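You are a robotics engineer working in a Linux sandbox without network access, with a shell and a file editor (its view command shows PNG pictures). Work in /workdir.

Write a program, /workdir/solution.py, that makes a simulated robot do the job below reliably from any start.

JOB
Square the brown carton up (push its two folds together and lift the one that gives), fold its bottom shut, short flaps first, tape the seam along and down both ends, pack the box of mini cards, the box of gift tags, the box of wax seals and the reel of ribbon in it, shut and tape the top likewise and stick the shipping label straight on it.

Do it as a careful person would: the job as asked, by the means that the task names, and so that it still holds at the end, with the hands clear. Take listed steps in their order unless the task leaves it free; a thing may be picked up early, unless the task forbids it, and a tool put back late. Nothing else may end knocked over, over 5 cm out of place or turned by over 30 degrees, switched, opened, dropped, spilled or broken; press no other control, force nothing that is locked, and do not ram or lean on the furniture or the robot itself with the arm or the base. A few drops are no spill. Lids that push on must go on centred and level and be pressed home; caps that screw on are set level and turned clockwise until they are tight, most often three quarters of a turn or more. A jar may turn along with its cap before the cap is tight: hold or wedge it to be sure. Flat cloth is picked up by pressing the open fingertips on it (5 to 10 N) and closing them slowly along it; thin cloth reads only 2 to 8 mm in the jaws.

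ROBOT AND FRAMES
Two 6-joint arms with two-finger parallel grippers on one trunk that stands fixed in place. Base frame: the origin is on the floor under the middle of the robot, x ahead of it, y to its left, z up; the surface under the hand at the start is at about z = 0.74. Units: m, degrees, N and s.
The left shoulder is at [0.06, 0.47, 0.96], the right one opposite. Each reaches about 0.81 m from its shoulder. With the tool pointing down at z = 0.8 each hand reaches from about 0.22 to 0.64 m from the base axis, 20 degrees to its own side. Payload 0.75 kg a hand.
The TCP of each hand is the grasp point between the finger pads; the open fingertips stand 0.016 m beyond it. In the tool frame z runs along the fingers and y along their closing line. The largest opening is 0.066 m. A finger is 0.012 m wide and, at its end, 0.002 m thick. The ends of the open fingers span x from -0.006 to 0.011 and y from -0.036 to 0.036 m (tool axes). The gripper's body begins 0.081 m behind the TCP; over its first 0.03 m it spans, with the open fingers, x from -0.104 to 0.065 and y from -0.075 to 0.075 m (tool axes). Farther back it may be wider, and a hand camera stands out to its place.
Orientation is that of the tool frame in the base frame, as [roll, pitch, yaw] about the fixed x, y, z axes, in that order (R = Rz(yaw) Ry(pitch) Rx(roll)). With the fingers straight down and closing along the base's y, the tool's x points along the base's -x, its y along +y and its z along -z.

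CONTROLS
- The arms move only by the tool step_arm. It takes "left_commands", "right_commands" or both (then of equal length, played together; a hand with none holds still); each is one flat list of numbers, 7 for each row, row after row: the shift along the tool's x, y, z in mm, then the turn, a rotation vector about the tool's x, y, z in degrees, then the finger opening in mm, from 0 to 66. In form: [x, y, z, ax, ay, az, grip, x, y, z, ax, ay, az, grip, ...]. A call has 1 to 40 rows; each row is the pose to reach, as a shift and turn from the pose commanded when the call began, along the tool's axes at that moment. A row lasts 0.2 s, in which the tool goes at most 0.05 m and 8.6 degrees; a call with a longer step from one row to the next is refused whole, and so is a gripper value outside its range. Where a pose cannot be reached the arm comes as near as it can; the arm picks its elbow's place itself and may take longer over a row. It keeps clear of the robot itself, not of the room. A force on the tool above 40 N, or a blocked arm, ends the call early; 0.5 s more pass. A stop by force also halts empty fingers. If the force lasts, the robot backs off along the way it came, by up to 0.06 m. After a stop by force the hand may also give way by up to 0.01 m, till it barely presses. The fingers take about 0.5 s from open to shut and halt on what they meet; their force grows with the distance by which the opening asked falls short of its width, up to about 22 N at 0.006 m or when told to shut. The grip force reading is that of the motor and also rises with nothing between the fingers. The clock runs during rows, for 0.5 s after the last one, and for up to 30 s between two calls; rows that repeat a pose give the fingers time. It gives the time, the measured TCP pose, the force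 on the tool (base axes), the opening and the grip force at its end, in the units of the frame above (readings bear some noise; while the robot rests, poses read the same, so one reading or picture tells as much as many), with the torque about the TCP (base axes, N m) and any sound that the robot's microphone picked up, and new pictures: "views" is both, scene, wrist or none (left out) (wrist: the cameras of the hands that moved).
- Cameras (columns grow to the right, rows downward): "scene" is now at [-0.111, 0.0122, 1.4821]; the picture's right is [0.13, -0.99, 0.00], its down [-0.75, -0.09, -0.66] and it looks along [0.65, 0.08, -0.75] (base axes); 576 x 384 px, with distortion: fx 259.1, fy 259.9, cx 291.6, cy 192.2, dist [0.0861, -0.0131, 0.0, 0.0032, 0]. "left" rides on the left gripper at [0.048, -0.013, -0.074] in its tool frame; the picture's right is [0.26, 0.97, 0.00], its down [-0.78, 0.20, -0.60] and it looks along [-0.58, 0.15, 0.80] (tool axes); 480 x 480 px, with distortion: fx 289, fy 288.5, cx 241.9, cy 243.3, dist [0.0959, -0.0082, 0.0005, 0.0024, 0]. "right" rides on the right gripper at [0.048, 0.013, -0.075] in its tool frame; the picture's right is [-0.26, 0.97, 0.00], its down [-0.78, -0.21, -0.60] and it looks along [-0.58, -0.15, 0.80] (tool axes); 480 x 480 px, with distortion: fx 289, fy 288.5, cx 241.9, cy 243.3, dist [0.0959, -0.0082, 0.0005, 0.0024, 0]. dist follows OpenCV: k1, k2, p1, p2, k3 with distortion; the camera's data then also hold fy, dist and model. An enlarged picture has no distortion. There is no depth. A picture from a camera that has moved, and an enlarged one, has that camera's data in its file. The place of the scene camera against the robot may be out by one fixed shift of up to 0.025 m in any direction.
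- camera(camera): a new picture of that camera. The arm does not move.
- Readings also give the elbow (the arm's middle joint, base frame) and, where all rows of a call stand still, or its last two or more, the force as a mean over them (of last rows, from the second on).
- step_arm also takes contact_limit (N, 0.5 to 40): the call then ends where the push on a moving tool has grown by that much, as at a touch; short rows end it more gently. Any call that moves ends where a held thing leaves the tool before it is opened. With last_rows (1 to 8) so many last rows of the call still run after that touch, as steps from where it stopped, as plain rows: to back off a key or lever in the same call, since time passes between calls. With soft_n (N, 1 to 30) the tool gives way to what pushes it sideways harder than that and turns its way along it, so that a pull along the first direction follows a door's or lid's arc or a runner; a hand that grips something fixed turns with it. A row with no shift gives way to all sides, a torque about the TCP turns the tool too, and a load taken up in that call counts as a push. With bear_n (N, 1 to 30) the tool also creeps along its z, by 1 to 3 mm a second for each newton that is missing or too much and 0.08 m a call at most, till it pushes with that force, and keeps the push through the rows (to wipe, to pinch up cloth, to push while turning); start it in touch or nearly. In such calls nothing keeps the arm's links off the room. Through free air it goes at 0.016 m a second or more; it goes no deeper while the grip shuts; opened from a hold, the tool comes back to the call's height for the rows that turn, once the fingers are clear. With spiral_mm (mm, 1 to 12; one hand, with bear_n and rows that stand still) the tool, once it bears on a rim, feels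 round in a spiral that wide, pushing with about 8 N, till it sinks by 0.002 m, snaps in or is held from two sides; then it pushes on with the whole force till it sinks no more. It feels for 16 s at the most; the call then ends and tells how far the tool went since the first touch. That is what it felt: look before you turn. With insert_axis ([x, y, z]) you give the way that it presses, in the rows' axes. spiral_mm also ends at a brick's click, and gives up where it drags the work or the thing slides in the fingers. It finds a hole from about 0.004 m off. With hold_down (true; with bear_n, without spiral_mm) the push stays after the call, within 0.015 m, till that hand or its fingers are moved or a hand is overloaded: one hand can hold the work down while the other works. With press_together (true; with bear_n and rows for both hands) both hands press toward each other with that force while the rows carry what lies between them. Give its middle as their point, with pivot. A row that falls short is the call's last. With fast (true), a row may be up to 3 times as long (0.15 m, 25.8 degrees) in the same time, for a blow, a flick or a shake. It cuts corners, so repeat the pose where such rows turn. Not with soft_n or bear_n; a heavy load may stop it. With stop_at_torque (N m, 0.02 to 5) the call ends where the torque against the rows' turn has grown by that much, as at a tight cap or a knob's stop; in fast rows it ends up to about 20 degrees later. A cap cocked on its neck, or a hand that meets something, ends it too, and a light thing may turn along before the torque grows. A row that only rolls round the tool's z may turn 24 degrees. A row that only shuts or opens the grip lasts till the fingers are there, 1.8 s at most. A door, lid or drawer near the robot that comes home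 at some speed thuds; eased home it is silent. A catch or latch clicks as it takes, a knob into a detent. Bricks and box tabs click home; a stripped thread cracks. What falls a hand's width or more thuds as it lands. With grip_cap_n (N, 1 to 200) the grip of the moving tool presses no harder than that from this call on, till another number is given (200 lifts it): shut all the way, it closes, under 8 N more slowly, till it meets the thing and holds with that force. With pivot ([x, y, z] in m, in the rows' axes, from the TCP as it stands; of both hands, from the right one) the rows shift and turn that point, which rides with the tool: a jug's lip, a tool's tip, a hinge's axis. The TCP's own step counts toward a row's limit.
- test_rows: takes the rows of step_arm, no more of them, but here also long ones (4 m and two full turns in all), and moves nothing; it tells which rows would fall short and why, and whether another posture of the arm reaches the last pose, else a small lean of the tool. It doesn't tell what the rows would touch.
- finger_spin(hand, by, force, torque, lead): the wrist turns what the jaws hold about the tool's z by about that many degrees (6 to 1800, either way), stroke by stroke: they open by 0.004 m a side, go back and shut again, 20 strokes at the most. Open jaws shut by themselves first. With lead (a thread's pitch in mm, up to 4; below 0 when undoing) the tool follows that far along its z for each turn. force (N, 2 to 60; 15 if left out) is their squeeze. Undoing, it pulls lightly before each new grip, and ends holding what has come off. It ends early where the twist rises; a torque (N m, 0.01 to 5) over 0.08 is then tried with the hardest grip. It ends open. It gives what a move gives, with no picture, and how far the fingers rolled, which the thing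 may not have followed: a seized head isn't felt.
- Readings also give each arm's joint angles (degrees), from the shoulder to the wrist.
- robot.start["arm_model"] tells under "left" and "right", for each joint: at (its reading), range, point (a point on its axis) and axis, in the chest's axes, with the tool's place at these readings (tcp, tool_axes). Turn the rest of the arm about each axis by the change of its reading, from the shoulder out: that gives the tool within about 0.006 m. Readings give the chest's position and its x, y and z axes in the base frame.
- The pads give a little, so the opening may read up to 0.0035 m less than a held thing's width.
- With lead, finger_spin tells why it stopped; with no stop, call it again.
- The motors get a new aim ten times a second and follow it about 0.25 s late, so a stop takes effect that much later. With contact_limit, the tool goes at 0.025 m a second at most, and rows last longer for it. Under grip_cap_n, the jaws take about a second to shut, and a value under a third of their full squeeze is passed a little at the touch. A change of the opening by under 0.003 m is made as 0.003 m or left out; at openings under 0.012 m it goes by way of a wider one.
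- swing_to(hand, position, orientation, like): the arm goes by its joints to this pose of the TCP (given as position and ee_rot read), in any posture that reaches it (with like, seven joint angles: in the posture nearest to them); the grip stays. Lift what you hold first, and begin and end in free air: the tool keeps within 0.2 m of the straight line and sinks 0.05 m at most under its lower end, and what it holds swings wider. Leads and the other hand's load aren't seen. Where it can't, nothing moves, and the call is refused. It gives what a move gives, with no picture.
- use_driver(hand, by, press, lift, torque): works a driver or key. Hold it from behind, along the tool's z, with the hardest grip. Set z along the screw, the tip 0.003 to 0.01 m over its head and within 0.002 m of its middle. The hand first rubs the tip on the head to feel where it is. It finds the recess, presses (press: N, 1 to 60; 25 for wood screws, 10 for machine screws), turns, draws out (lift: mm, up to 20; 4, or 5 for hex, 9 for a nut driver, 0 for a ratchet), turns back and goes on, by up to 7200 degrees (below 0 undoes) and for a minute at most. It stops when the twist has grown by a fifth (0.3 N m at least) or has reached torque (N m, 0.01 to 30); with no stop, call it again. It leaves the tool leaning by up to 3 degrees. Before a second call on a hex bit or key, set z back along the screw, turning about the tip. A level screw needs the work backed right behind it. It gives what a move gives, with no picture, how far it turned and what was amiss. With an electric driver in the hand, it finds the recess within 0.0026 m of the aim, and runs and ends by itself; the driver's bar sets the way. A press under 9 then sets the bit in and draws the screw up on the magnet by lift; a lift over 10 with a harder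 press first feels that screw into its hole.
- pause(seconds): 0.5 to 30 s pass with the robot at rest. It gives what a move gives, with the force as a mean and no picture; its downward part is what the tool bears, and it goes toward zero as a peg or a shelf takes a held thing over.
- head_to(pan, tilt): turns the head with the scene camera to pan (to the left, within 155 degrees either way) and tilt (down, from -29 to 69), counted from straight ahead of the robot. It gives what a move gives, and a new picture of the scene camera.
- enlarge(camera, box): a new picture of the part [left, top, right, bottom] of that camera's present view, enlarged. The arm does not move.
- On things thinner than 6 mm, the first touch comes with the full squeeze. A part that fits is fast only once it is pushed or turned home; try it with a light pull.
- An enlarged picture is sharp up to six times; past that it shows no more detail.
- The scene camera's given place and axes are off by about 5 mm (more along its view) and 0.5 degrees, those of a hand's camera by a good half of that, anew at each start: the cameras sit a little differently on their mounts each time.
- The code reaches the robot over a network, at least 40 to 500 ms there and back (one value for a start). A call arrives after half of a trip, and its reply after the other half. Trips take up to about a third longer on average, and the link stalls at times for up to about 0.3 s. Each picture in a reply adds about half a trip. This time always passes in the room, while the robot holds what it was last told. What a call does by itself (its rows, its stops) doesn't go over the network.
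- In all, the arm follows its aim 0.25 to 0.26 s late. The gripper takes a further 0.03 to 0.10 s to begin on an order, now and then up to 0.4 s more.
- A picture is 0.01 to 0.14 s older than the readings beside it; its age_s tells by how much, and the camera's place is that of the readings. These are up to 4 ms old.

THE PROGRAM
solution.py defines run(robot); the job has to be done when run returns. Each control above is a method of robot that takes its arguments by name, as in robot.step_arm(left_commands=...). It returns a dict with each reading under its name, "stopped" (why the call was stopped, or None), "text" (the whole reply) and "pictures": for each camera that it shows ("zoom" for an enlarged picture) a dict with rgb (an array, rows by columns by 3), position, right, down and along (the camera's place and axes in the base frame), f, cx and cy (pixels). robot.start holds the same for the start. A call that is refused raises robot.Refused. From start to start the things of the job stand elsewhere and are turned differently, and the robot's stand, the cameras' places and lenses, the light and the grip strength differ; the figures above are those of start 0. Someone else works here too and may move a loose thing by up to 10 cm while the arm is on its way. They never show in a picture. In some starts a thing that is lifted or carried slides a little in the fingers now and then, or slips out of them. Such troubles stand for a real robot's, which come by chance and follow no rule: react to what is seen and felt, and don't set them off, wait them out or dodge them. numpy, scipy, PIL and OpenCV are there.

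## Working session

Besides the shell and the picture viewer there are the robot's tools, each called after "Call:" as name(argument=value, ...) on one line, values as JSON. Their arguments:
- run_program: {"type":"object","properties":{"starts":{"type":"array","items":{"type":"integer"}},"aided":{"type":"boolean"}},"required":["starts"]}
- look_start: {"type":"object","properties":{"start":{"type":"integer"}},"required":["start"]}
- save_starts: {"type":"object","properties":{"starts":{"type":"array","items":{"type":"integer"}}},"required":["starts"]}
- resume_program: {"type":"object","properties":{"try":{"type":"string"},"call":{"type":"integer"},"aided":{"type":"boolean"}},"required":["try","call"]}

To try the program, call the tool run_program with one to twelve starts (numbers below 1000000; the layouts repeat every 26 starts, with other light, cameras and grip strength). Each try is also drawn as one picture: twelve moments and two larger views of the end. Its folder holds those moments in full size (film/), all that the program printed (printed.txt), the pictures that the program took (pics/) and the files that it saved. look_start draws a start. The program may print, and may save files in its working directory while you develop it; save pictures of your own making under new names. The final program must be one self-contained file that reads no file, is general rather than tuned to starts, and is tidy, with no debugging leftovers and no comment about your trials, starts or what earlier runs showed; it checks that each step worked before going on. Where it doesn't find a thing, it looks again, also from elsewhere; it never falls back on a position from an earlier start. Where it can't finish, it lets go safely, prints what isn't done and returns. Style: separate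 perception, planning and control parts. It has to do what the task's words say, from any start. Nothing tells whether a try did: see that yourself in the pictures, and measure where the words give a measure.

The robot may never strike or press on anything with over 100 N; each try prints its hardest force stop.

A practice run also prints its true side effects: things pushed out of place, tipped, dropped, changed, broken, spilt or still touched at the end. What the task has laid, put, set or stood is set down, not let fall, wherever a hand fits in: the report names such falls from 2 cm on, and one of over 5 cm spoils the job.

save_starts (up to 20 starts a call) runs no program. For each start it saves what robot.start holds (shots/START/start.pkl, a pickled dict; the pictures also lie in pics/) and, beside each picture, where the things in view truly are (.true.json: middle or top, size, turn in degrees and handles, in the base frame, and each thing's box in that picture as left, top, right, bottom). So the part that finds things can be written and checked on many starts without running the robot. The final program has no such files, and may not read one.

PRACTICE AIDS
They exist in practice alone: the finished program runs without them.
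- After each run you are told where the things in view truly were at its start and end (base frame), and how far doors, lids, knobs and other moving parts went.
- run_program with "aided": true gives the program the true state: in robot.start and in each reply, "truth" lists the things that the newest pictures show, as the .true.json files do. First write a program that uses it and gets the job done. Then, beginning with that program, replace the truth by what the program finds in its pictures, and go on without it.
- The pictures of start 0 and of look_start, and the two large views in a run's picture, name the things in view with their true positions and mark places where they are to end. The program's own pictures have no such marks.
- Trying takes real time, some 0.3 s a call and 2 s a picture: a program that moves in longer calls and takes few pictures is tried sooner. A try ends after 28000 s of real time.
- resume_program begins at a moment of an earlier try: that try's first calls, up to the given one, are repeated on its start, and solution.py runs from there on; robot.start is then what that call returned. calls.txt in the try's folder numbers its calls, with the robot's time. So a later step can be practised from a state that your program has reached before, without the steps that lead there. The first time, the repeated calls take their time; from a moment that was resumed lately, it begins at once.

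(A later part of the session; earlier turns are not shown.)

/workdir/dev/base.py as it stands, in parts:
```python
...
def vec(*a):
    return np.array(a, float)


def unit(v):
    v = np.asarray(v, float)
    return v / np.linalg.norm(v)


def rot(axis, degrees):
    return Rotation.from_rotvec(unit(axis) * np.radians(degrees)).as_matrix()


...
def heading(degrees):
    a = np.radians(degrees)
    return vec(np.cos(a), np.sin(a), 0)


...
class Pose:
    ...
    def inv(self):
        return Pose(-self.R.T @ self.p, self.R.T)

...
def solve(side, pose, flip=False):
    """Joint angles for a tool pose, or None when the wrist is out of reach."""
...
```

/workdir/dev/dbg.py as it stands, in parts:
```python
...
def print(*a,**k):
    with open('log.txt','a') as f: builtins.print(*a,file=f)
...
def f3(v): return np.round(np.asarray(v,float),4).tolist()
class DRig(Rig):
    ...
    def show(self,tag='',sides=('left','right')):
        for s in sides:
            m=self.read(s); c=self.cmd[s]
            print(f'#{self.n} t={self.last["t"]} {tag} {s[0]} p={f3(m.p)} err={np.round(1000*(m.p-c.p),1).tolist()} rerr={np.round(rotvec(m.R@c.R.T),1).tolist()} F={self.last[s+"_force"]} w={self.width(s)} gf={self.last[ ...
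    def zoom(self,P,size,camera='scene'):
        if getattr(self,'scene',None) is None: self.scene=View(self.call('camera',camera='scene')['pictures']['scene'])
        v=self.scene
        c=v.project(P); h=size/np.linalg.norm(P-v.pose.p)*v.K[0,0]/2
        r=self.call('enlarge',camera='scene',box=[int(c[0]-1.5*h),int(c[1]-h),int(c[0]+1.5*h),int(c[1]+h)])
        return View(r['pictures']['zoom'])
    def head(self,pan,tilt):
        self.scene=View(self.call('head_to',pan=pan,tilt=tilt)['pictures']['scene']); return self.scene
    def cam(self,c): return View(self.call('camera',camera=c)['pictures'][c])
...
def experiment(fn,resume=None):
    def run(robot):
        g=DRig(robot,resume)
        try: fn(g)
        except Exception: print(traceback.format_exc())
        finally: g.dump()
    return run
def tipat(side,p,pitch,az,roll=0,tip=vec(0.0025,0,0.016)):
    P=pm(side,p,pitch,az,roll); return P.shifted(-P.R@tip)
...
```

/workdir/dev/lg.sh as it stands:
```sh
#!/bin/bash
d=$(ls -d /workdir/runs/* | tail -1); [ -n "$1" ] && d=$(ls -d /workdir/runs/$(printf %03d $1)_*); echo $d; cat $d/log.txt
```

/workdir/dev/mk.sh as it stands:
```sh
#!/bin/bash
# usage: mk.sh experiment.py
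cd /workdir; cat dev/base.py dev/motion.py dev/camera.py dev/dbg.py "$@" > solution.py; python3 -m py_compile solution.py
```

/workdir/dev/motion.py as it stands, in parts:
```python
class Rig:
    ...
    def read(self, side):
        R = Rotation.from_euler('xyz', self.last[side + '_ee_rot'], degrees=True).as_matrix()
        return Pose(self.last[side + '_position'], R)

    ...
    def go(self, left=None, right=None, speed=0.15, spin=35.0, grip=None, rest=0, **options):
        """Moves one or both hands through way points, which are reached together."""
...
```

Call:
run_program(starts=[5], aided=true)

```text
start 5: the program ran to its end; ended at 36 s after 26 calls; force stops 0; side effects: order gun is still touched; picture: runs/008_start5/film.png
truly, at the start (base frame, m): brown carton middle [0.365, -0.058, 0.741], turned -94.0 degrees; box of mini cards middle [0.387, 0.144, 0.757], turned -2.0 degrees; brown carton inside top [0.32, -0.055, 0.813], turned -94.0 degrees; box of gift tags middle [0.351, 0.258, 0.754], turned 112.0 degrees; box of wax seals middle [0.589, 0.007, 0.755], turned -1.0 degrees; reel of ribbon middle [0.567, 0.216, 0.754], turned 12.0 degrees; shipping label middle [0.636, -0.347, 0.815], turned -68.0 degrees; brown carton left wall middle [0.367, -0.028, 0.747], turned to 2.0 degrees (shut 90.0, open 0.0); brown carton left bottom flap middle [0.285, -0.023, 0.747], turned to 0.0 degrees (shut 90.0, open 0.0); brown carton back wall middle [0.356, -0.197, 0.75], turned to 178.0 degrees (shut 90.0, open 0.0); brown carton back bottom flap middle [0.271, -0.192, 0.75], turned to 0.0 degrees (shut 90.0, open 0.0); brown carton front bottom flap middle [0.28, -0.052, 0.741], turned to 0.0 degrees (shut 90.0,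 open 0.0); brown carton left top flap middle [0.449, -0.033, 0.747], turned to 0.0 degrees (shut 90.0, open 0.0); brown carton back top flap middle [0.441, -0.203, 0.75], turned to 0.0 degrees (shut 90.0, open 0.0); brown carton front top flap middle [0.45, -0.063, 0.741], turned to 0.0 degrees (shut 90.0, open 0.0); blue tape gun middle [0.411, -0.404, 0.769], turned 1.0 degrees
truly, at the end (base frame, m): brown carton middle [0.365, -0.058, 0.741], turned -94.0 degrees; box of mini cards middle [0.387, 0.144, 0.757], turned -2.0 degrees; brown carton inside top [0.32, -0.055, 0.813], turned -94.0 degrees; box of gift tags middle [0.351, 0.258, 0.754], turned 112.0 degrees; box of wax seals middle [0.589, 0.007, 0.755], turned -1.0 degrees; reel of ribbon middle [0.567, 0.216, 0.754], turned 12.0 degrees; shipping label middle [0.636, -0.347, 0.815], turned -68.0 degrees; blue tape gun middle [0.389, -0.412, 0.947], turned -176.0 degrees; pack of tissue paper middle [0.485, 0.4, 0.748], turned 2.0 degrees; pack of backing boards middle [0.45, -0.645, 0.749], turned -2.0 degrees; brown carton back top flap middle [0.441, -0.203, 0.75], turned to 0.0 degrees (shut 90.0, open 0.0); brown carton back wall middle [0.356, -0.197, 0.75], turned to 178.0 degrees (shut 90.0, open 0.0); label feeder middle [0.667, -0.335, 0.777], turned -68.0 degrees; brown carton back bottom flap middle [0.271, -0.192, 0.75], turned to 0.0 degrees (shut 90.0, open 0.0); brown carton left bottom flap middle [0.285, -0.023, 0.747], turned to 0.0 degrees (shut 90.0, open 0.0); brown carton left wall middle [0.367, -0.028, 0.747], turned to 2.0 degrees (shut 90.0, open 0.0)
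truly, parts that move: brown carton left wall turns from 90 (shut) to 0 (open) degrees: 2 at the start, 2 to 2 on the way, 2 at the end; brown carton left bottom flap turns from 90 (shut) to 0 (open) degrees: 0 at the start, 0 to 0 on the way, 0 at the end; brown carton back wall turns from 90 (shut) to 0 (open) degrees: 178 at the start, 178 to 178 on the way, 178 at the end; brown carton back bottom flap turns from 90 (shut) to 0 (open) degrees: 0 at the start, 0 to 0 on the way, 0 at the end; brown carton front bottom flap turns from 90 (shut) to 0 (open) degrees: 0 at the start, 0 to 0 on the way, 0 at the end; brown carton left top flap turns from 90 (shut) to 0 (open) degrees: 0 at the start, 0 to 0 on the way, 0 at the end; brown carton back top flap turns from 90 (shut) to 0 (open) degrees: 0 at the start, 0 to 0 on the way, 0 at the end; brown carton front top flap turns from 90 (shut) to 0 (open) degrees: 0 at the start, 0 to 0 on the way, 0 at the end
```

```bash
cd /workdir; dev/lg.sh; dev/mm.py 4 0.8 - L10
```

```text
/workdir/runs/008_start5
#5 t=8.6 above r p=[0.3101, -0.4238, 0.8287] err=[3.9, 5.4, 5.4] rerr=[1.0, -1.0, -0.0] F=[0.5, 0.1, 4.9] w=0.04 gf=0.1 q=[13, -6, 150, -8, 21, 19]
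#6 t=10.8 down r p=[0.3115, -0.4247, 0.7681] err=[5.3, 4.5, 4.8] rerr=[0.9, -0.7, -0.5] F=[2.6, 3.2, 2.8] w=0.04 gf=0.1 q=[13, 10, 152, -38, 5, 49]
#7 t=12.3 shut r p=[0.3119, -0.4248, 0.7675] err=[5.7, 4.4, 4.2] rerr=[0.9, -0.9, -0.5] F=[2.7, 2.0, 3.3] w=0.0217 gf=29.6 q=[13, 10, 152, -41, 5, 53]
shut gun [0.411, -0.405, 0.769] 1.0 0 [[0.318, -0.424, 0.769]] in tool [-0.0962, 0.0191, 0.0242] [-0.0063, 0.0008, 0.0001]
#9 t=14.8 up r p=[0.3084, -0.4283, 0.8345] err=[-7.8, 0.7, -8.8] rerr=[0.2, 1.7, 0.2] F=[-1.1, 0.7, -14.5] w=0.0217 gf=30.2 q=[12, -7, 148, -7, 26, 17]
up gun [0.407, -0.408, 0.807] 2.0 16 [[0.317, -0.428, 0.834]] in tool [-0.0908, 0.0189, 0.0479] [-0.0083, 0.0002, 0.0023]
#11 t=17.3 up r p=[0.3499, -0.426, 0.9129] err=[-6.3, 2.3, -10.4] rerr=[0.3, 1.9, 0.1] F=[1.3, 1.1, -13.3] w=0.0217 gf=29.8 q=[10, -12, 134, -4, 46, 12]
up gun [0.436, -0.408, 0.851] 1.0 37 [[0.362, -0.426, 0.908]] in tool [-0.0714, 0.0173, 0.0786] [-0.0108, -0.0001, 0.0073]
#13 t=19.6 up r p=[0.4007, -0.4277, 0.9785] err=[-5.5, -0.3, -4.8] rerr=[0.5, 0.6, 0.0] F=[-13.4, -0.6, -9.2] w=0.022 gf=30.2 q=[8, -9, 117, -2, 59, 8]
up gun [0.457, -0.411, 0.883] -1.0 63 [[0.415, -0.428, 0.966]] in tool [-0.0327, 0.0166, 0.1059] [-0.011, -0.0004, 0.0155]
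#15 t=22.1 up r p=[0.4054, -0.4299, 1.048] err=[-0.8, -2.5, -15.3] rerr=[0.3, 2.5, 0.0] F=[0.2, 0.9, -14.1] w=0.0217 gf=29.9 q=[8, -10, 104, -2, 74, 7]
up gun [0.444, -0.415, 0.943] -4.0 74 [[0.419, -0.43, 1.033]] in tool [-0.0169, 0.0154, 0.1105] [-0.0103, -0.0002, 0.0174]
#18 t=25.5 up r p=[0.4071, -0.4301, 1.0808] err=[0.9, -2.7, -12.5] rerr=[0.3, 2.1, -0.1] F=[-1.6, 0.2, -12.4] w=0.0217 gf=29.9 q=[8, -10, 98, -2, 80, 7]
#19 t=27.9 dn r p=[0.4061, -0.4286, 1.0523] err=[-0.1, -1.2, -11.0] rerr=[0.4, 2.0, -0.1] F=[15.9, 0.5, 1.3] w=0.0217 gf=29.6 q=[8, -10, 103, -2, 75, 7]
#20 t=29.5 pitch r p=[0.4063, -0.4285, 1.053] err=[0.1, -1.1, -10.3] rerr=[0.6, 2.1, -0.1] F=[15.0, 0.4, 2.4] w=0.0217 gf=29.9 q=[9, -19, 116, -4, 56, 9]
pitch60 gun [0.452, -0.411, 0.949] 0.0 72 [[0.423, -0.428, 1.038]] in tool [0.0081, 0.0156, 0.1136] [-0.0077, 0.0001, 0.0211]
#22 t=31.7 pitch r p=[0.4061, -0.4289, 1.0528] err=[-0.1, -1.5, -10.5] rerr=[0.4, 2.4, -0.3] F=[14.0, 1.9, 1.7] w=0.0217 gf=29.8 q=[10, -26, 127, -10, 38, 15]
pitch45 gun [0.458, -0.412, 0.951] -1.0 70 [[0.426, -0.428, 1.039]] in tool [0.0306, 0.0155, 0.1103] [-0.0053, 0.0005, 0.0236]
#25 t=35.4 pitch r p=[0.4023, -0.4278, 1.06] err=[-3.9, -0.4, -3.3] rerr=[0.7, 0.3, 0.1] F=[-13.9, -1.2, -12.2] w=0.0217 gf=30.1 q=[7, -9, 101, 0, 79, 6]
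pitch80 gun [0.389, -0.412, 0.947] -176.0 104 [[0.412, -0.428, 1.038]] in tool [0.0319, 0.0147, 0.1094] [-0.0058, -0.0007, 0.0233]
wall 70 s, sim 35.4
/workdir/runs/008_start5 10 (1840, 921)
```

View /workdir/out/m.png

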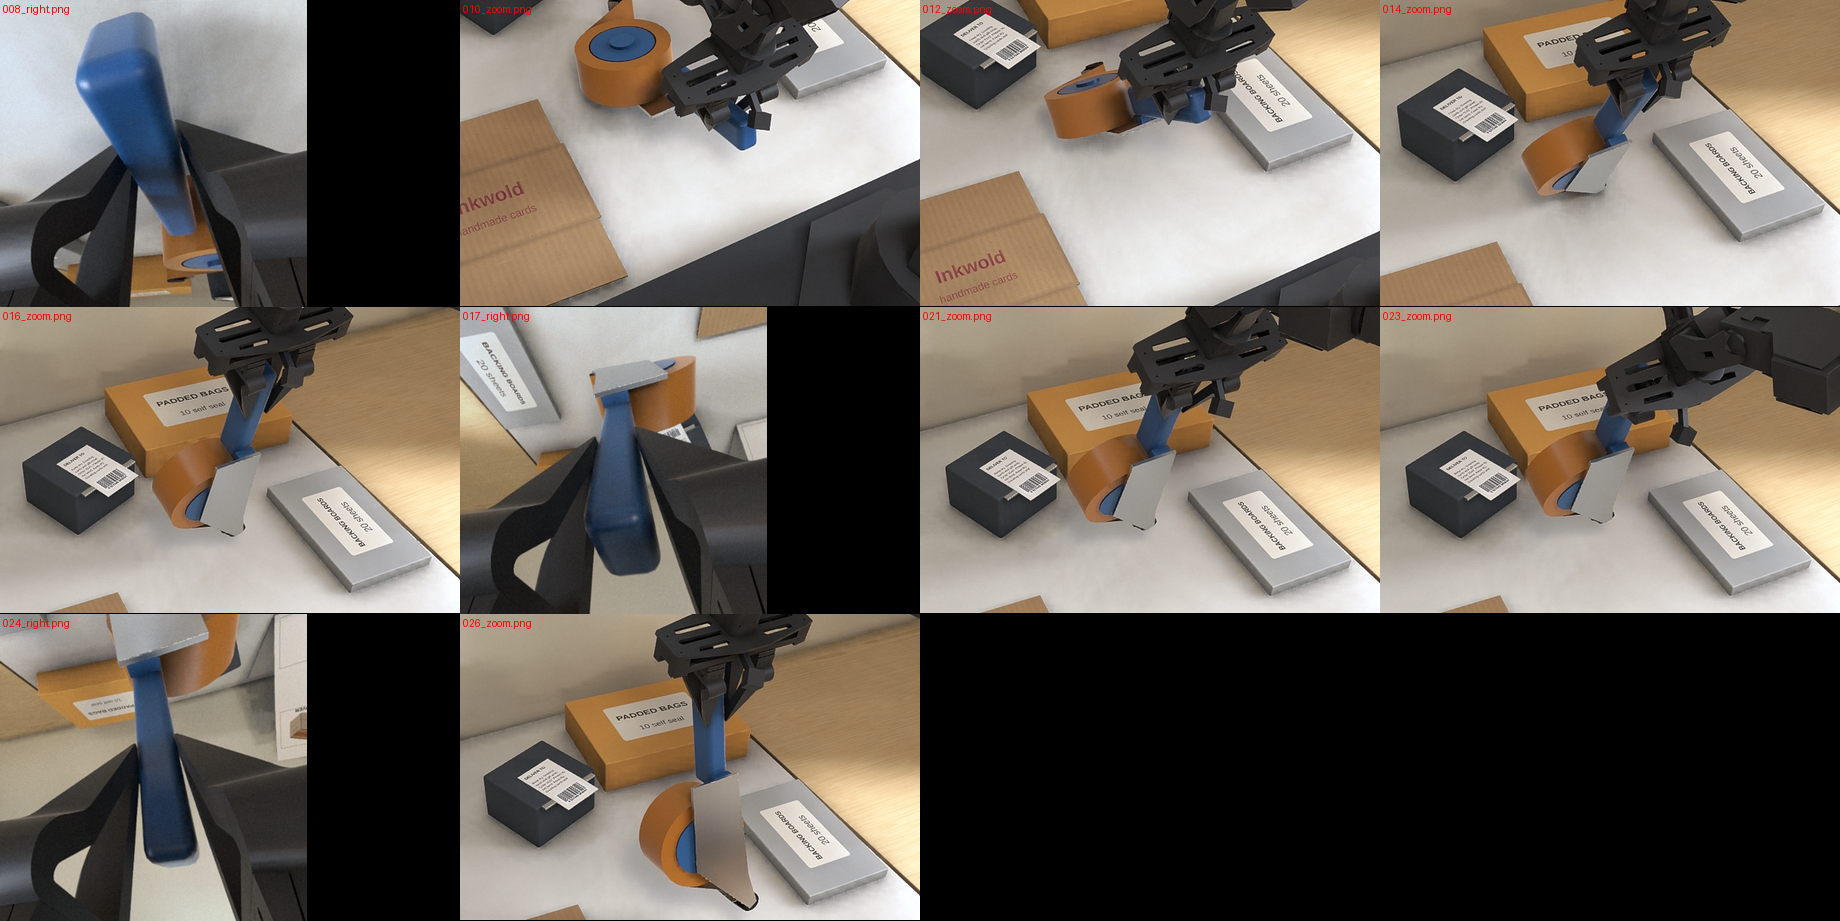

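```bash
cd /workdir; cat >> dev/dbg.py <<'E'
def gun_in_tool(g):
    t=g.truth['blue tape gun']; Ti=g.read('right').inv()
    c=Ti@t['centre']; h=Ti@t['handles'][0]-c
    z=unit(np.cross(-h,Y)); R=rot(z,-np.degrees(np.arctan2(0.019,0.0937))); x=R@unit(-h)
    return Pose(c,np.column_stack([x,np.cross(z,x),z]))
ROLLER=vec(0.1415,-0.0505,0.0)
def gun_pose(roller,m_az,beta):
    """gun pose with its roller there, running toward m_az, handle leaning forward by beta"""
    m=heading(m_az); b=np.radians(beta); x=-(Z*np.cos(b)+m*np.sin(b)); z=np.cross(Z,m)
    R=np.column_stack([x,np.cross(z,x),z]); return Pose(roller-R@ROLLER,R)
E
cat > exp/e6.py <<'E'
def main(g):
    g.head(-12,45)
    GT=gun_in_tool(g); print(GT)
    c=g.truth['brown carton']; yaw=c['yaw']; ex=heading(yaw); C=vec(*c['centre'][:2],0.74)
    lp=lambda z: tipat('left',C-0.06*ex+z*Z,50,yaw+20)
    g.go(left=[lp(0.15),lp(0.0)],grip=40); g.show('hold',['left'])
    def T(s,z,beta): return gun_pose(C+s*ex+(0.011+0.012+z)*Z,yaw,beta)@GT.inv()
    def look(tag,size=0.22):
        r=g.read('right')@GT@ROLLER
        g.zoom(r+0.02*Z,size); G=g.read('right')@gun_in_tool(g); g.show(tag,['right']); print('   roller',f3(G@ROLLER-C),'xg',f3(G.R[:,0]),'zg',f3(G.R[:,2]),'carton',g.truth['brown carton']['centre'],[k for k in g.truth if 'tape' in k])
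    print(solve('right',T(0.06,0.04,10)),solve('right',T(0.2,0.0,10)))
    g.go(right=[T(0.2,0.08,10),T(0.06,0.04,10)],speed=0.1); look('above')
    GT=gun_in_tool(g); print(GT)
    for z in (0.02,0.01,0.0,-0.005): g.go(right=T(0.06,z,10),speed=0.03); look(f'z{z}')
    for s in (0.08,0.12,0.16): g.go(right=T(s,-0.005,10),speed=0.03); look(f's{s}')
    g.go(right=T(0.18,0.04,10),speed=0.03); look('lift')
    g.go(right=T(0.16,0.08,10),speed=0.03); look('lift')
    g.go(right=T(0.10,0.12,10),speed=0.03); look('back')
    g.go(right=T(0.10,0.12,-20),speed=0.05,spin=15); look('tilt')
run=experiment(main,('008_start5',26))
E
dev/mk.sh exp/e6.py
```

```text
(no output)
```

Call:
resume_program(try="008_start5", call=26, aided=true)

```text
start 5: the program ran to its end; ended at 76 s after 26 calls; force stops 0; side effects: order left is still touched; order gun is still touched; picture: runs/009_start5/film.png
truly, at the start (base frame, m): brown carton middle [0.365, -0.058, 0.741], turned -94.0 degrees; box of mini cards middle [0.387, 0.144, 0.757], turned -2.0 degrees; brown carton inside top [0.32, -0.055, 0.813], turned -94.0 degrees; box of gift tags middle [0.351, 0.258, 0.754], turned 112.0 degrees; box of wax seals middle [0.589, 0.007, 0.755], turned -1.0 degrees; reel of ribbon middle [0.567, 0.216, 0.754], turned 12.0 degrees; shipping label middle [0.636, -0.347, 0.815], turned -68.0 degrees; brown carton left wall middle [0.367, -0.028, 0.747], turned to 2.0 degrees (shut 90.0, open 0.0); brown carton left bottom flap middle [0.285, -0.023, 0.747], turned to 0.0 degrees (shut 90.0, open 0.0); brown carton back wall middle [0.356, -0.197, 0.75], turned to 178.0 degrees (shut 90.0, open 0.0); brown carton back bottom flap middle [0.271, -0.192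, 0.75], turned to 0.0 degrees (shut 90.0, open 0.0); brown carton front bottom flap middle [0.28, -0.052, 0.741], turned to 0.0 degrees (shut 90.0, open 0.0); brown carton left top flap middle [0.449, -0.033, 0.747], turned to 0.0 degrees (shut 90.0, open 0.0); brown carton back top flap middle [0.441, -0.203, 0.75], turned to 0.0 degrees (shut 90.0, open 0.0); brown carton front top flap middle [0.45, -0.063, 0.741], turned to 0.0 degrees (shut 90.0, open 0.0); blue tape gun middle [0.411, -0.404, 0.769], turned 1.0 degrees
truly, at the end (base frame, m): brown carton middle [0.372, -0.069, 0.741], turned -94.0 degrees; box of mini cards middle [0.387, 0.144, 0.757], turned -2.0 degrees; brown carton inside top [0.327, -0.067, 0.813], turned -94.0 degrees; box of gift tags middle [0.351, 0.258, 0.754], turned 112.0 degrees; box of wax seals middle [0.589, 0.007, 0.755], turned -1.0 degrees; reel of ribbon middle [0.567, 0.216, 0.754], turned 12.0 degrees; shipping label middle [0.636, -0.347, 0.815], turned -68.0 degrees; brown carton left wall middle [0.374, -0.039, 0.747], turned to 2.0 degrees (shut 90.0, open 0.0); brown carton left bottom flap middle [0.292, -0.034, 0.747], turned to 0.0 degrees (shut 90.0, open 0.0); brown carton front bottom flap middle [0.287, -0.064, 0.741], turned to 0.2 degrees (shut 90.0, open 0.0); brown carton left top flap middle [0.456, -0.044, 0.747], turned to 0.0 degrees (shut 90.0, open 0.0); brown carton front top flap middle [0.457, -0.075, 0.742], turned to 0.0 degrees (shut 90.0, open 0.0); blue tape gun middle [0.362, -0.072, 0.999], turned -96.0 degrees; brown carton back wall middle [0.363, -0.209, 0.75], turned to 178.0 degrees (shut 90.0, open 0.0); brown carton back bottom flap middle [0.278, -0.204, 0.75], turned to 0.0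 degrees (shut 90.0, open 0.0); brown carton back top flap middle [0.449, -0.214, 0.75], turned to 0.0 degrees (shut 90.0, open 0.0)
truly, parts that move: brown carton left wall turns from 90 (shut) to 0 (open) degrees: 2 at the start, 2 to 2 on the way, 2 at the end; brown carton left bottom flap turns from 90 (shut) to 0 (open) degrees: 0 at the start, 0 to 0 on the way, 0 at the end; brown carton back wall turns from 90 (shut) to 0 (open) degrees: 178 at the start, 178 to 178 on the way, 178 at the end; brown carton back bottom flap turns from 90 (shut) to 0 (open) degrees: 0 at the start, 0 to 0 on the way, 0 at the end; brown carton front bottom flap turns from 90 (shut) to 0 (open) degrees: 0 at the start, 0 to 0.2 on the way, 0.2 at the end; brown carton left top flap turns from 90 (shut) to 0 (open) degrees: 0 at the start, 0 to 0 on the way, 0 at the end; brown carton back top flap turns from 90 (shut) to 0 (open) degrees: 0 at the start, 0 to 0 on the way, 0 at the end; brown carton front top flap turns from 90 (shut) to 0 (open) degrees: 0 at the start, 0 to 0 on the way, 0 at the end
```

```bash
cd /workdir; dev/lg.sh; dev/mm.py 4 0.8 - L12
```

```text
/workdir/runs/009_start5
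P([0.0312 0.0152 0.11  ] z[-0.921  0.     0.39 ] x[ 0.39  -0.036  0.92 ])
#28 t=42.1 hold l p=[0.3712, 0.0037, 0.7713] err=[4.3, -6.2, 17.4] rerr=[-1.9, -0.4, -0.0] F=[-10.0, 15.3, 27.1] w=0.0403 gf=0.9 q=[51, 41, 99, 86, 15, -104]
[ 56.2254   1.8738  91.8148 -15.5313  65.2703  66.5906] [ 40.54   -17.9948 120.5599  -9.8192  53.1721  51.2099]
#30 t=46.3 above r p=[0.343, -0.1366, 1.0538] err=[-2.7, -6.4, -5.1] rerr=[-0.9, 0.8, -0.0] F=[-8.3, -13.3, -8.5] w=0.0217 gf=30.8 q=[56, 1, 93, -15, 66, 66]
   roller [-0.0101, -0.0698, 0.0584] xg [-0.0038, 0.1549, -0.9879] zg [0.9974, -0.0701, -0.0148] carton [0.371, -0.068, 0.741] ['blue tape gun']
P([0.0305 0.0162 0.1097] z[-0.92   0.     0.392] x[ 0.392 -0.039  0.919])
#32 t=48.5 z0.02 r p=[0.3437, -0.1331, 1.0411] err=[-1.1, -1.7, 3.2] rerr=[-0.2, 0.2, -0.0] F=[2.4, 1.9, 3.5] w=0.0217 gf=29.7 q=[56, 2, 95, -16, 62, 68]
   roller [-0.005, -0.0614, 0.0458] xg [0.0181, 0.1779, -0.9839] zg [0.9974, -0.0721, 0.0053] carton [0.371, -0.068, 0.741] ['blue tape gun']
#34 t=50.3 z0.01 r p=[0.3434, -0.1325, 1.0314] err=[-1.4, -1.1, 3.5] rerr=[-0.2, 0.2, -0.0] F=[1.5, 1.7, 3.8] w=0.0217 gf=29.9 q=[56, 2, 97, -16, 60, 68]
   roller [-0.005, -0.062, 0.0358] xg [0.0178, 0.1741, -0.9846] zg [0.9974, -0.0721, 0.0053] carton [0.371, -0.068, 0.741] ['blue tape gun']
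#36 t=52.0 z0.0 r p=[0.3429, -0.1327, 1.0208] err=[-1.9, -1.3, 2.9] rerr=[-0.2, 0.2, 0.1] F=[1.8, 2.3, 3.1] w=0.0217 gf=30.1 q=[56, 2, 99, -16, 58, 69]
   roller [-0.0073, -0.0614, 0.0258] xg [0.0077, 0.1779, -0.984] zg [0.9977, -0.0683, -0.0045] carton [0.371, -0.068, 0.741] ['blue tape gun']
#38 t=53.5 z-0.005 r p=[0.3436, -0.1317, 1.0182] err=[-1.2, -0.3, 5.3] rerr=[0.0, 0.0, 0.2] F=[1.7, 2.7, 5.2] w=0.0217 gf=30.0 q=[56, 2, 99, -17, 58, 69]
   roller [-0.0061, -0.0594, 0.0238] xg [0.0082, 0.1779, -0.984] zg [0.9978, -0.066, -0.0036] carton [0.371, -0.068, 0.741] ['blue tape gun']
#40 t=55.7 s0.08 r p=[0.3435, -0.1472, 1.0179] err=[0.0, 4.1, 5.0] rerr=[0.5, -0.3, -0.3] F=[6.9, 12.8, 10.0] w=0.0217 gf=30.2 q=[55, 0, 102, -17, 56, 68]
   roller [-0.0052, -0.0729, 0.0235] xg [0.0175, 0.1875, -0.9821] zg [0.9972, -0.0744, 0.0035] carton [0.371, -0.068, 0.741] ['blue tape gun']
#42 t=58.5 s0.12 r p=[0.3408, -0.1878, 1.018] err=[0.1, 3.4, 5.1] rerr=[0.5, -0.3, -0.2] F=[7.2, 12.5, 9.4] w=0.0217 gf=30.3 q=[51, -6, 110, -15, 54, 64]
   roller [-0.007, -0.1139, 0.0235] xg [0.0178, 0.1875, -0.9821] zg [0.9973, -0.0728, 0.0042] carton [0.371, -0.069, 0.741] ['blue tape gun']
#44 t=61.1 s0.16 r p=[0.3387, -0.2277, 1.018] err=[0.8, 3.4, 5.1] rerr=[0.6, -0.3, -0.3] F=[6.8, 11.0, 9.2] w=0.0217 gf=30.0 q=[46, -12, 116, -13, 53, 59]
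   roller [-0.0102, -0.1515, 0.0233] xg [0.0175, 0.197, -0.9802] zg [0.9973, -0.074, 0.0029] carton [0.372, -0.069, 0.741] ['blue tape gun']
#46 t=64.3 lift r p=[0.3355, -0.2513, 1.0422] err=[-1.0, -0.2, -15.7] rerr=[-1.5, 1.6, 0.2] F=[0.0, 1.9, -14.1] w=0.0217 gf=29.9 q=[44, -15, 113, -10, 60, 53]
   roller [-0.0231, -0.1859, 0.0465] xg [-0.0249, 0.1548, -0.9876] zg [0.9972, -0.0653, -0.0354] carton [0.372, -0.069, 0.741] ['blue tape gun']
#48 t=67.2 lift r p=[0.3354, -0.2345, 1.0936] err=[-2.5, -3.4, -4.3] rerr=[-0.3, 0.4, 0.1] F=[-7.5, -10.3, -13.9] w=0.0217 gf=30.2 q=[46, -15, 103, -11, 68, 54]
   roller [-0.0153, -0.1634, 0.0988] xg [0.0078, 0.1779, -0.984] zg [0.9977, -0.068, -0.0044] carton [0.372, -0.069, 0.741] ['blue tape gun']
#50 t=71.2 back r p=[0.3393, -0.1743, 1.1348] err=[-2.8, -3.0, -3.1] rerr=[-0.5, 0.4, 0.2] F=[-8.9, -12.5, -15.5] w=0.0217 gf=30.0 q=[53, -5, 85, -13, 78, 59]
   roller [-0.0113, -0.1034, 0.1398] xg [0.0079, 0.1779, -0.984] zg [0.9977, -0.0677, -0.0043] carton [0.372, -0.069, 0.741] ['blue tape gun']
  #51 step_arm stopped=None ['right hand out of reach, approached as far as the arm can: row 13 (row 13: the arm is stretched; short by 0.01 m and 2.0 degrees)']
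#52 t=75.2 tilt r p=[0.3489, -0.0593, 1.1116] err=[-2.2, -17.2, 0.5] rerr=[4.1, 0.1, -0.1] F=[-3.1, -9.1, -7.3] w=0.0217 gf=29.8 q=[65, 44, 15, -31, 122, 50]
   roller [-0.0098, -0.1007, 0.1365] xg [-0.0241, -0.2697, -0.9626] zg [0.9975, -0.0702, -0.0053] carton [0.372, -0.069, 0.741] ['blue tape gun']
wall 98 s, sim 75.2
/workdir/runs/009_start5 12 (1840, 921)
```

View /workdir/out/m.png

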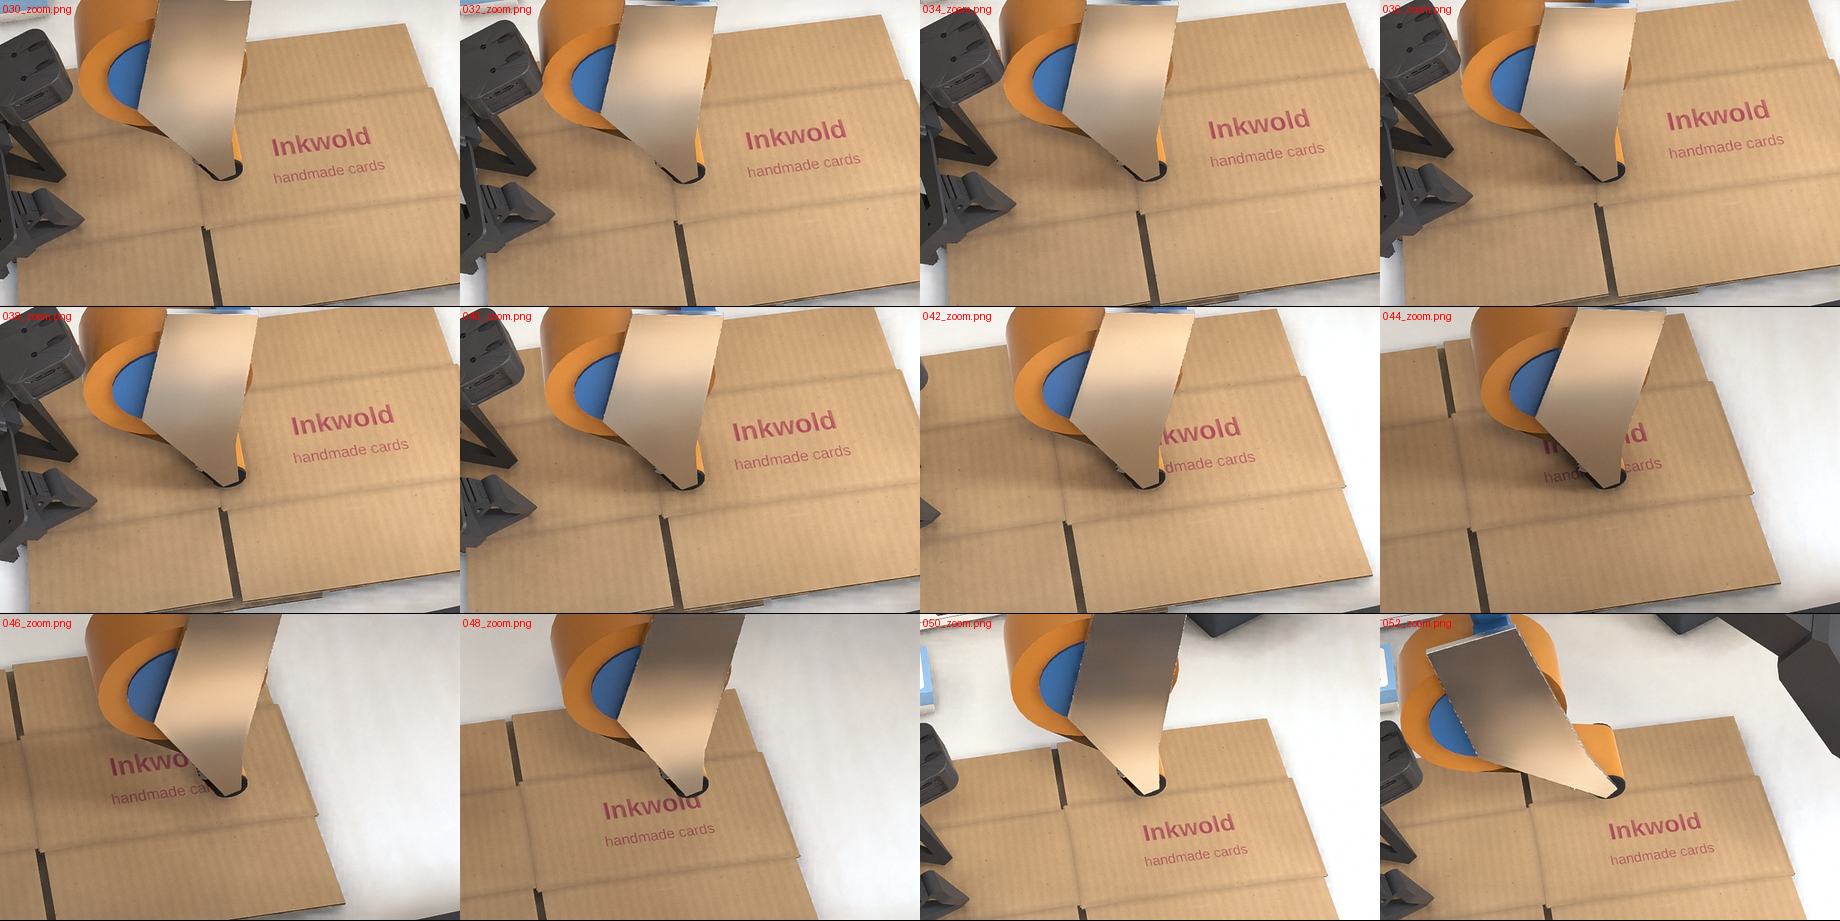

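```bash
cd /workdir; cat > exp/e7.py <<'E'
def main(g):
    g.head(-12,45)
    GT=gun_in_tool(g); print(GT)
    c=g.truth['brown carton']; yaw=c['yaw']; ex=heading(yaw); C=vec(*c['centre'][:2],0.74)
    lp=lambda z: tipat('left',C-0.07*ex+z*Z,50,yaw+20)
    g.go(left=[lp(0.15),lp(0.005)],grip=40); g.show('hold',['left'])
    def T(s,z,beta): return gun_pose(C+s*ex+(0.011+0.012+z)*Z,yaw,beta)@GT.inv()
    def look(tag,size=0.22):
        r=g.read('right')@GT@ROLLER
        g.zoom(r+0.0*Z,size); G=g.read('right')@gun_in_tool(g); g.show(tag,['right']); print('   roller',f3(G@ROLLER-C),'xg',f3(G.R[:,0]),'zg',f3(G.R[:,2]),'carton',g.truth['brown carton']['centre'],[k for k in g.truth if 'tape' in k])
    g.go(right=[T(0.2,0.08,10),T(0.03,0.04,45)],speed=0.1); look('above',0.1); g.cam('left')
    GT=gun_in_tool(g); print(GT)
    for z in (0.0,-0.01,-0.015): g.go(right=T(0.03,z,45),speed=0.03); look(f'z{z}')
    for s in (0.05,0.09,0.13): g.go(right=T(s,-0.015,45),speed=0.03); look(f's{s}')
    g.cam('left')
    g.go(right=T(0.15,0.03,45),speed=0.03); look('lift')
    g.go(right=T(0.15,0.05,10),speed=0.03); look('lift')
    g.go(right=T(0.10,0.08,10),speed=0.03); look('back')
run=experiment(main,('008_start5',26))
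E
dev/mk.sh exp/e7.py
```

```text
(no output)
```

Call:
resume_program(try="008_start5", call=26, aided=true)

```text
start 5: the program ran to its end; ended at 74 s after 24 calls; force stops 0; side effects: order left is still touched; order gun is still touched; picture: runs/010_start5/film.png
truly, at the start (base frame, m): brown carton middle [0.365, -0.058, 0.741], turned -94.0 degrees; box of mini cards middle [0.387, 0.144, 0.757], turned -2.0 degrees; brown carton inside top [0.32, -0.055, 0.813], turned -94.0 degrees; box of gift tags middle [0.351, 0.258, 0.754], turned 112.0 degrees; box of wax seals middle [0.589, 0.007, 0.755], turned -1.0 degrees; reel of ribbon middle [0.567, 0.216, 0.754], turned 12.0 degrees; shipping label middle [0.636, -0.347, 0.815], turned -68.0 degrees; brown carton left wall middle [0.367, -0.028, 0.747], turned to 2.0 degrees (shut 90.0, open 0.0); brown carton left bottom flap middle [0.285, -0.023, 0.747], turned to 0.0 degrees (shut 90.0, open 0.0); brown carton back wall middle [0.356, -0.197, 0.75], turned to 178.0 degrees (shut 90.0, open 0.0); brown carton back bottom flap middle [0.271, -0.192, 0.75], turned to 0.0 degrees (shut 90.0, open 0.0); brown carton front bottom flap middle [0.28, -0.052, 0.741], turned to 0.0 degrees (shut 90.0, open 0.0); brown carton left top flap middle [0.449, -0.033, 0.747], turned to 0.0 degrees (shut 90.0, open 0.0); brown carton back top flap middle [0.441, -0.203, 0.75], turned to 0.0 degrees (shut 90.0, open 0.0); brown carton front top flap middle [0.45, -0.063, 0.741], turned to 0.0 degrees (shut 90.0, open 0.0); blue tape gun middle [0.411, -0.404, 0.769], turned 1.0 degrees
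truly, at the end (base frame, m): brown carton middle [0.37, -0.066, 0.741], turned -94.0 degrees; box of mini cards middle [0.387, 0.144, 0.757], turned -2.0 degrees; brown carton inside top [0.325, -0.063, 0.813], turned -94.0 degrees; box of gift tags middle [0.351, 0.258, 0.754], turned 112.0 degrees; box of wax seals middle [0.589, 0.007, 0.755], turned -1.0 degrees; reel of ribbon middle [0.567, 0.216, 0.754], turned 12.0 degrees; shipping label middle [0.636, -0.347, 0.815], turned -68.0 degrees; brown carton left wall middle [0.372, -0.036, 0.747], turned to 2.0 degrees (shut 90.0, open 0.0); brown carton left bottom flap middle [0.29, -0.031, 0.747], turned to 0.0 degrees (shut 90.0, open 0.0); brown carton front bottom flap middle [0.285, -0.061, 0.742], turned to 0.2 degrees (shut 90.0, open 0.0); brown carton left top flap middle [0.454, -0.042, 0.747], turned to 0.0 degrees (shut 90.0, open 0.0); brown carton front top flap middle [0.455, -0.072, 0.742], turned to 0.0 degrees (shut 90.0, open 0.0); blue tape gun middle [0.36, -0.136, 0.989], turned 80.0 degrees; brown carton back wall middle [0.361, -0.206, 0.75], turned to 178.0 degrees (shut 90.0, open 0.0); brown carton back bottom flap middle [0.275, -0.2, 0.75], turned to 0.0 degrees (shut 90.0, open 0.0); brown carton back top flap middle [0.446, -0.212, 0.75], turned to 0.0 degrees (shut 90.0, open 0.0)
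truly, parts that move: brown carton left wall turns from 90 (shut) to 0 (open) degrees: 2 at the start, 2 to 2 on the way, 2 at the end; brown carton left bottom flap turns from 90 (shut) to 0 (open) degrees: 0 at the start, 0 to 0 on the way, 0 at the end; brown carton back wall turns from 90 (shut) to 0 (open) degrees: 178 at the start, 178 to 178 on the way, 178 at the end; brown carton back bottom flap turns from 90 (shut) to 0 (open) degrees: 0 at the start, 0 to 0 on the way, 0 at the end; brown carton front bottom flap turns from 90 (shut) to 0 (open) degrees: 0 at the start, 0 to 0.2 on the way, 0.2 at the end; brown carton left top flap turns from 90 (shut) to 0 (open) degrees: 0 at the start, 0 to 0 on the way, 0 at the end; brown carton back top flap turns from 90 (shut) to 0 (open) degrees: 0 at the start, 0 to 0 on the way, 0 at the end; brown carton front top flap turns from 90 (shut) to 0 (open) degrees: 0 at the start, 0 to 0 on the way, 0 at the end
```

```bash
cd /workdir; dev/lg.sh; dev/mm.py 4 0.8 - L12
```

```text
/workdir/runs/010_start5
P([0.0312 0.0152 0.11  ] z[-0.921  0.     0.39 ] x[ 0.39  -0.036  0.92 ])
#28 t=41.7 hold l p=[0.3692, 0.0164, 0.7709] err=[1.6, -3.5, 12.0] rerr=[-1.2, 0.1, 0.0] F=[-8.6, 12.5, 22.1] w=0.0403 gf=0.8 q=[50, 40, 101, 86, 16, -105]
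#30 t=45.3 above r p=[0.3354, -0.2459, 1.0066] err=[-2.3, -1.6, 1.7] rerr=[-0.9, -0.8, 1.5] F=[-0.2, 0.4, 2.8] w=0.0217 gf=30.0 q=[26, -22, 138, 54, 29, -2]
   roller [-0.0065, -0.0345, 0.061] xg [0.0388, 0.6921, -0.7208] zg [0.999, -0.0417, 0.0138] carton [0.369, -0.064, 0.741] ['blue tape gun']
P([0.0322 0.0143 0.1107] z[-0.92   0.     0.393] x[ 0.393 -0.036  0.919])
#33 t=48.6 z0.0 r p=[0.3371, -0.2446, 0.9689] err=[-1.0, -0.2, 2.6] rerr=[0.1, -0.5, 0.6] F=[1.9, -1.7, 3.2] w=0.0217 gf=29.8 q=[27, -18, 142, 72, 24, -21]
   roller [-0.0042, -0.0305, 0.0249] xg [0.0464, 0.7023, -0.7104] zg [0.9983, -0.0576, 0.0083] carton [0.369, -0.065, 0.741] ['blue tape gun']
#35 t=50.4 z-0.01 r p=[0.3385, -0.2429, 0.9633] err=[0.4, 1.5, 7.0] rerr=[0.8, -0.5, 0.0] F=[2.2, -2.2, 5.1] w=0.0217 gf=29.7 q=[27, -16, 143, 78, 23, -26]
   roller [-0.0013, -0.0273, 0.0215] xg [0.0558, 0.7081, -0.7039] zg [0.9975, -0.0702, 0.0085] carton [0.369, -0.065, 0.741] ['blue tape gun']
#37 t=51.8 z-0.015 r p=[0.3388, -0.242, 0.9597] err=[0.7, 2.4, 8.4] rerr=[1.4, -0.4, -0.3] F=[2.0, -0.7, 5.7] w=0.0217 gf=29.9 q=[27, -16, 144, 82, 23, -29]
   roller [-0.0032, -0.0232, 0.0205] xg [0.0439, 0.7189, -0.6938] zg [0.9979, -0.0651, -0.0042] carton [0.369, -0.065, 0.741] ['blue tape gun']
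#39 t=53.9 s0.05 r p=[0.3379, -0.2598, 0.9535] err=[1.2, 4.6, 2.2] rerr=[1.1, 0.9, -0.7] F=[10.2, 8.5, -0.4] w=0.022 gf=30.4 q=[23, -16, 145, 80, 26, -29]
   roller [-0.0016, -0.033, 0.0218] xg [0.0619, 0.75, -0.6586] zg [0.9959, -0.0904, -0.0094] carton [0.369, -0.065, 0.741] ['blue tape gun']
#41 t=56.7 s0.09 r p=[0.3361, -0.3022, 0.9535] err=[2.2, 2.1, 2.2] rerr=[1.3, 0.8, -0.8] F=[11.3, 6.6, -1.6] w=0.022 gf=30.4 q=[11, -19, 148, 76, 35, -33]
   roller [-0.0051, -0.0749, 0.0218] xg [0.0512, 0.7505, -0.6589] zg [0.9965, -0.0823, -0.0164] carton [0.369, -0.066, 0.741] ['blue tape gun']
#43 t=59.4 s0.13 r p=[0.3327, -0.3419, 0.953] err=[1.6, 2.3, 1.7] rerr=[1.4, 0.8, -0.7] F=[12.5, 3.4, -1.7] w=0.022 gf=30.1 q=[-1, -21, 149, 72, 44, -37]
   roller [-0.009, -0.1132, 0.0212] xg [0.051, 0.7539, -0.655] zg [0.9966, -0.0807, -0.0153] carton [0.37, -0.066, 0.741] ['blue tape gun']
#46 t=63.1 lift r p=[0.3253, -0.3639, 0.9862] err=[-4.4, 0.3, -10.1] rerr=[-0.0, 1.3, 0.6] F=[2.1, 2.6, -15.5] w=0.0217 gf=30.4 q=[-7, -26, 145, 60, 54, -28]
   roller [-0.0206, -0.1523, 0.04] xg [0.0311, 0.6925, -0.7208] zg [0.9978, -0.0639, -0.0184] carton [0.37, -0.066, 0.741] ['blue tape gun']
#48 t=70.0 lift r p=[0.3367, -0.2235, 1.0668] err=[-3.1, -4.1, -3.3] rerr=[-0.2, 0.3, -0.0] F=[-7.2, -10.6, -12.2] w=0.0217 gf=30.3 q=[47, -13, 106, -12, 64, 57]
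   roller [-0.0085, -0.1579, 0.0714] xg [0.0286, 0.1547, -0.9876] zg [0.9971, -0.0746, 0.0172] carton [0.37, -0.066, 0.741] ['blue tape gun']
#50 t=73.3 back r p=[0.3413, -0.1724, 1.0961] err=[-2.0, -2.9, -4.0] rerr=[-0.4, 0.4, 0.0] F=[-7.8, -12.8, -13.9] w=0.0217 gf=30.1 q=[53, -5, 92, -14, 71, 61]
   roller [-0.0045, -0.1069, 0.1014] xg [0.0286, 0.1546, -0.9876] zg [0.9971, -0.0742, 0.0173] carton [0.37, -0.066, 0.741] ['blue tape gun']
wall 96 s, sim 73.3
/workdir/runs/010_start5 12 (1840, 921)
```

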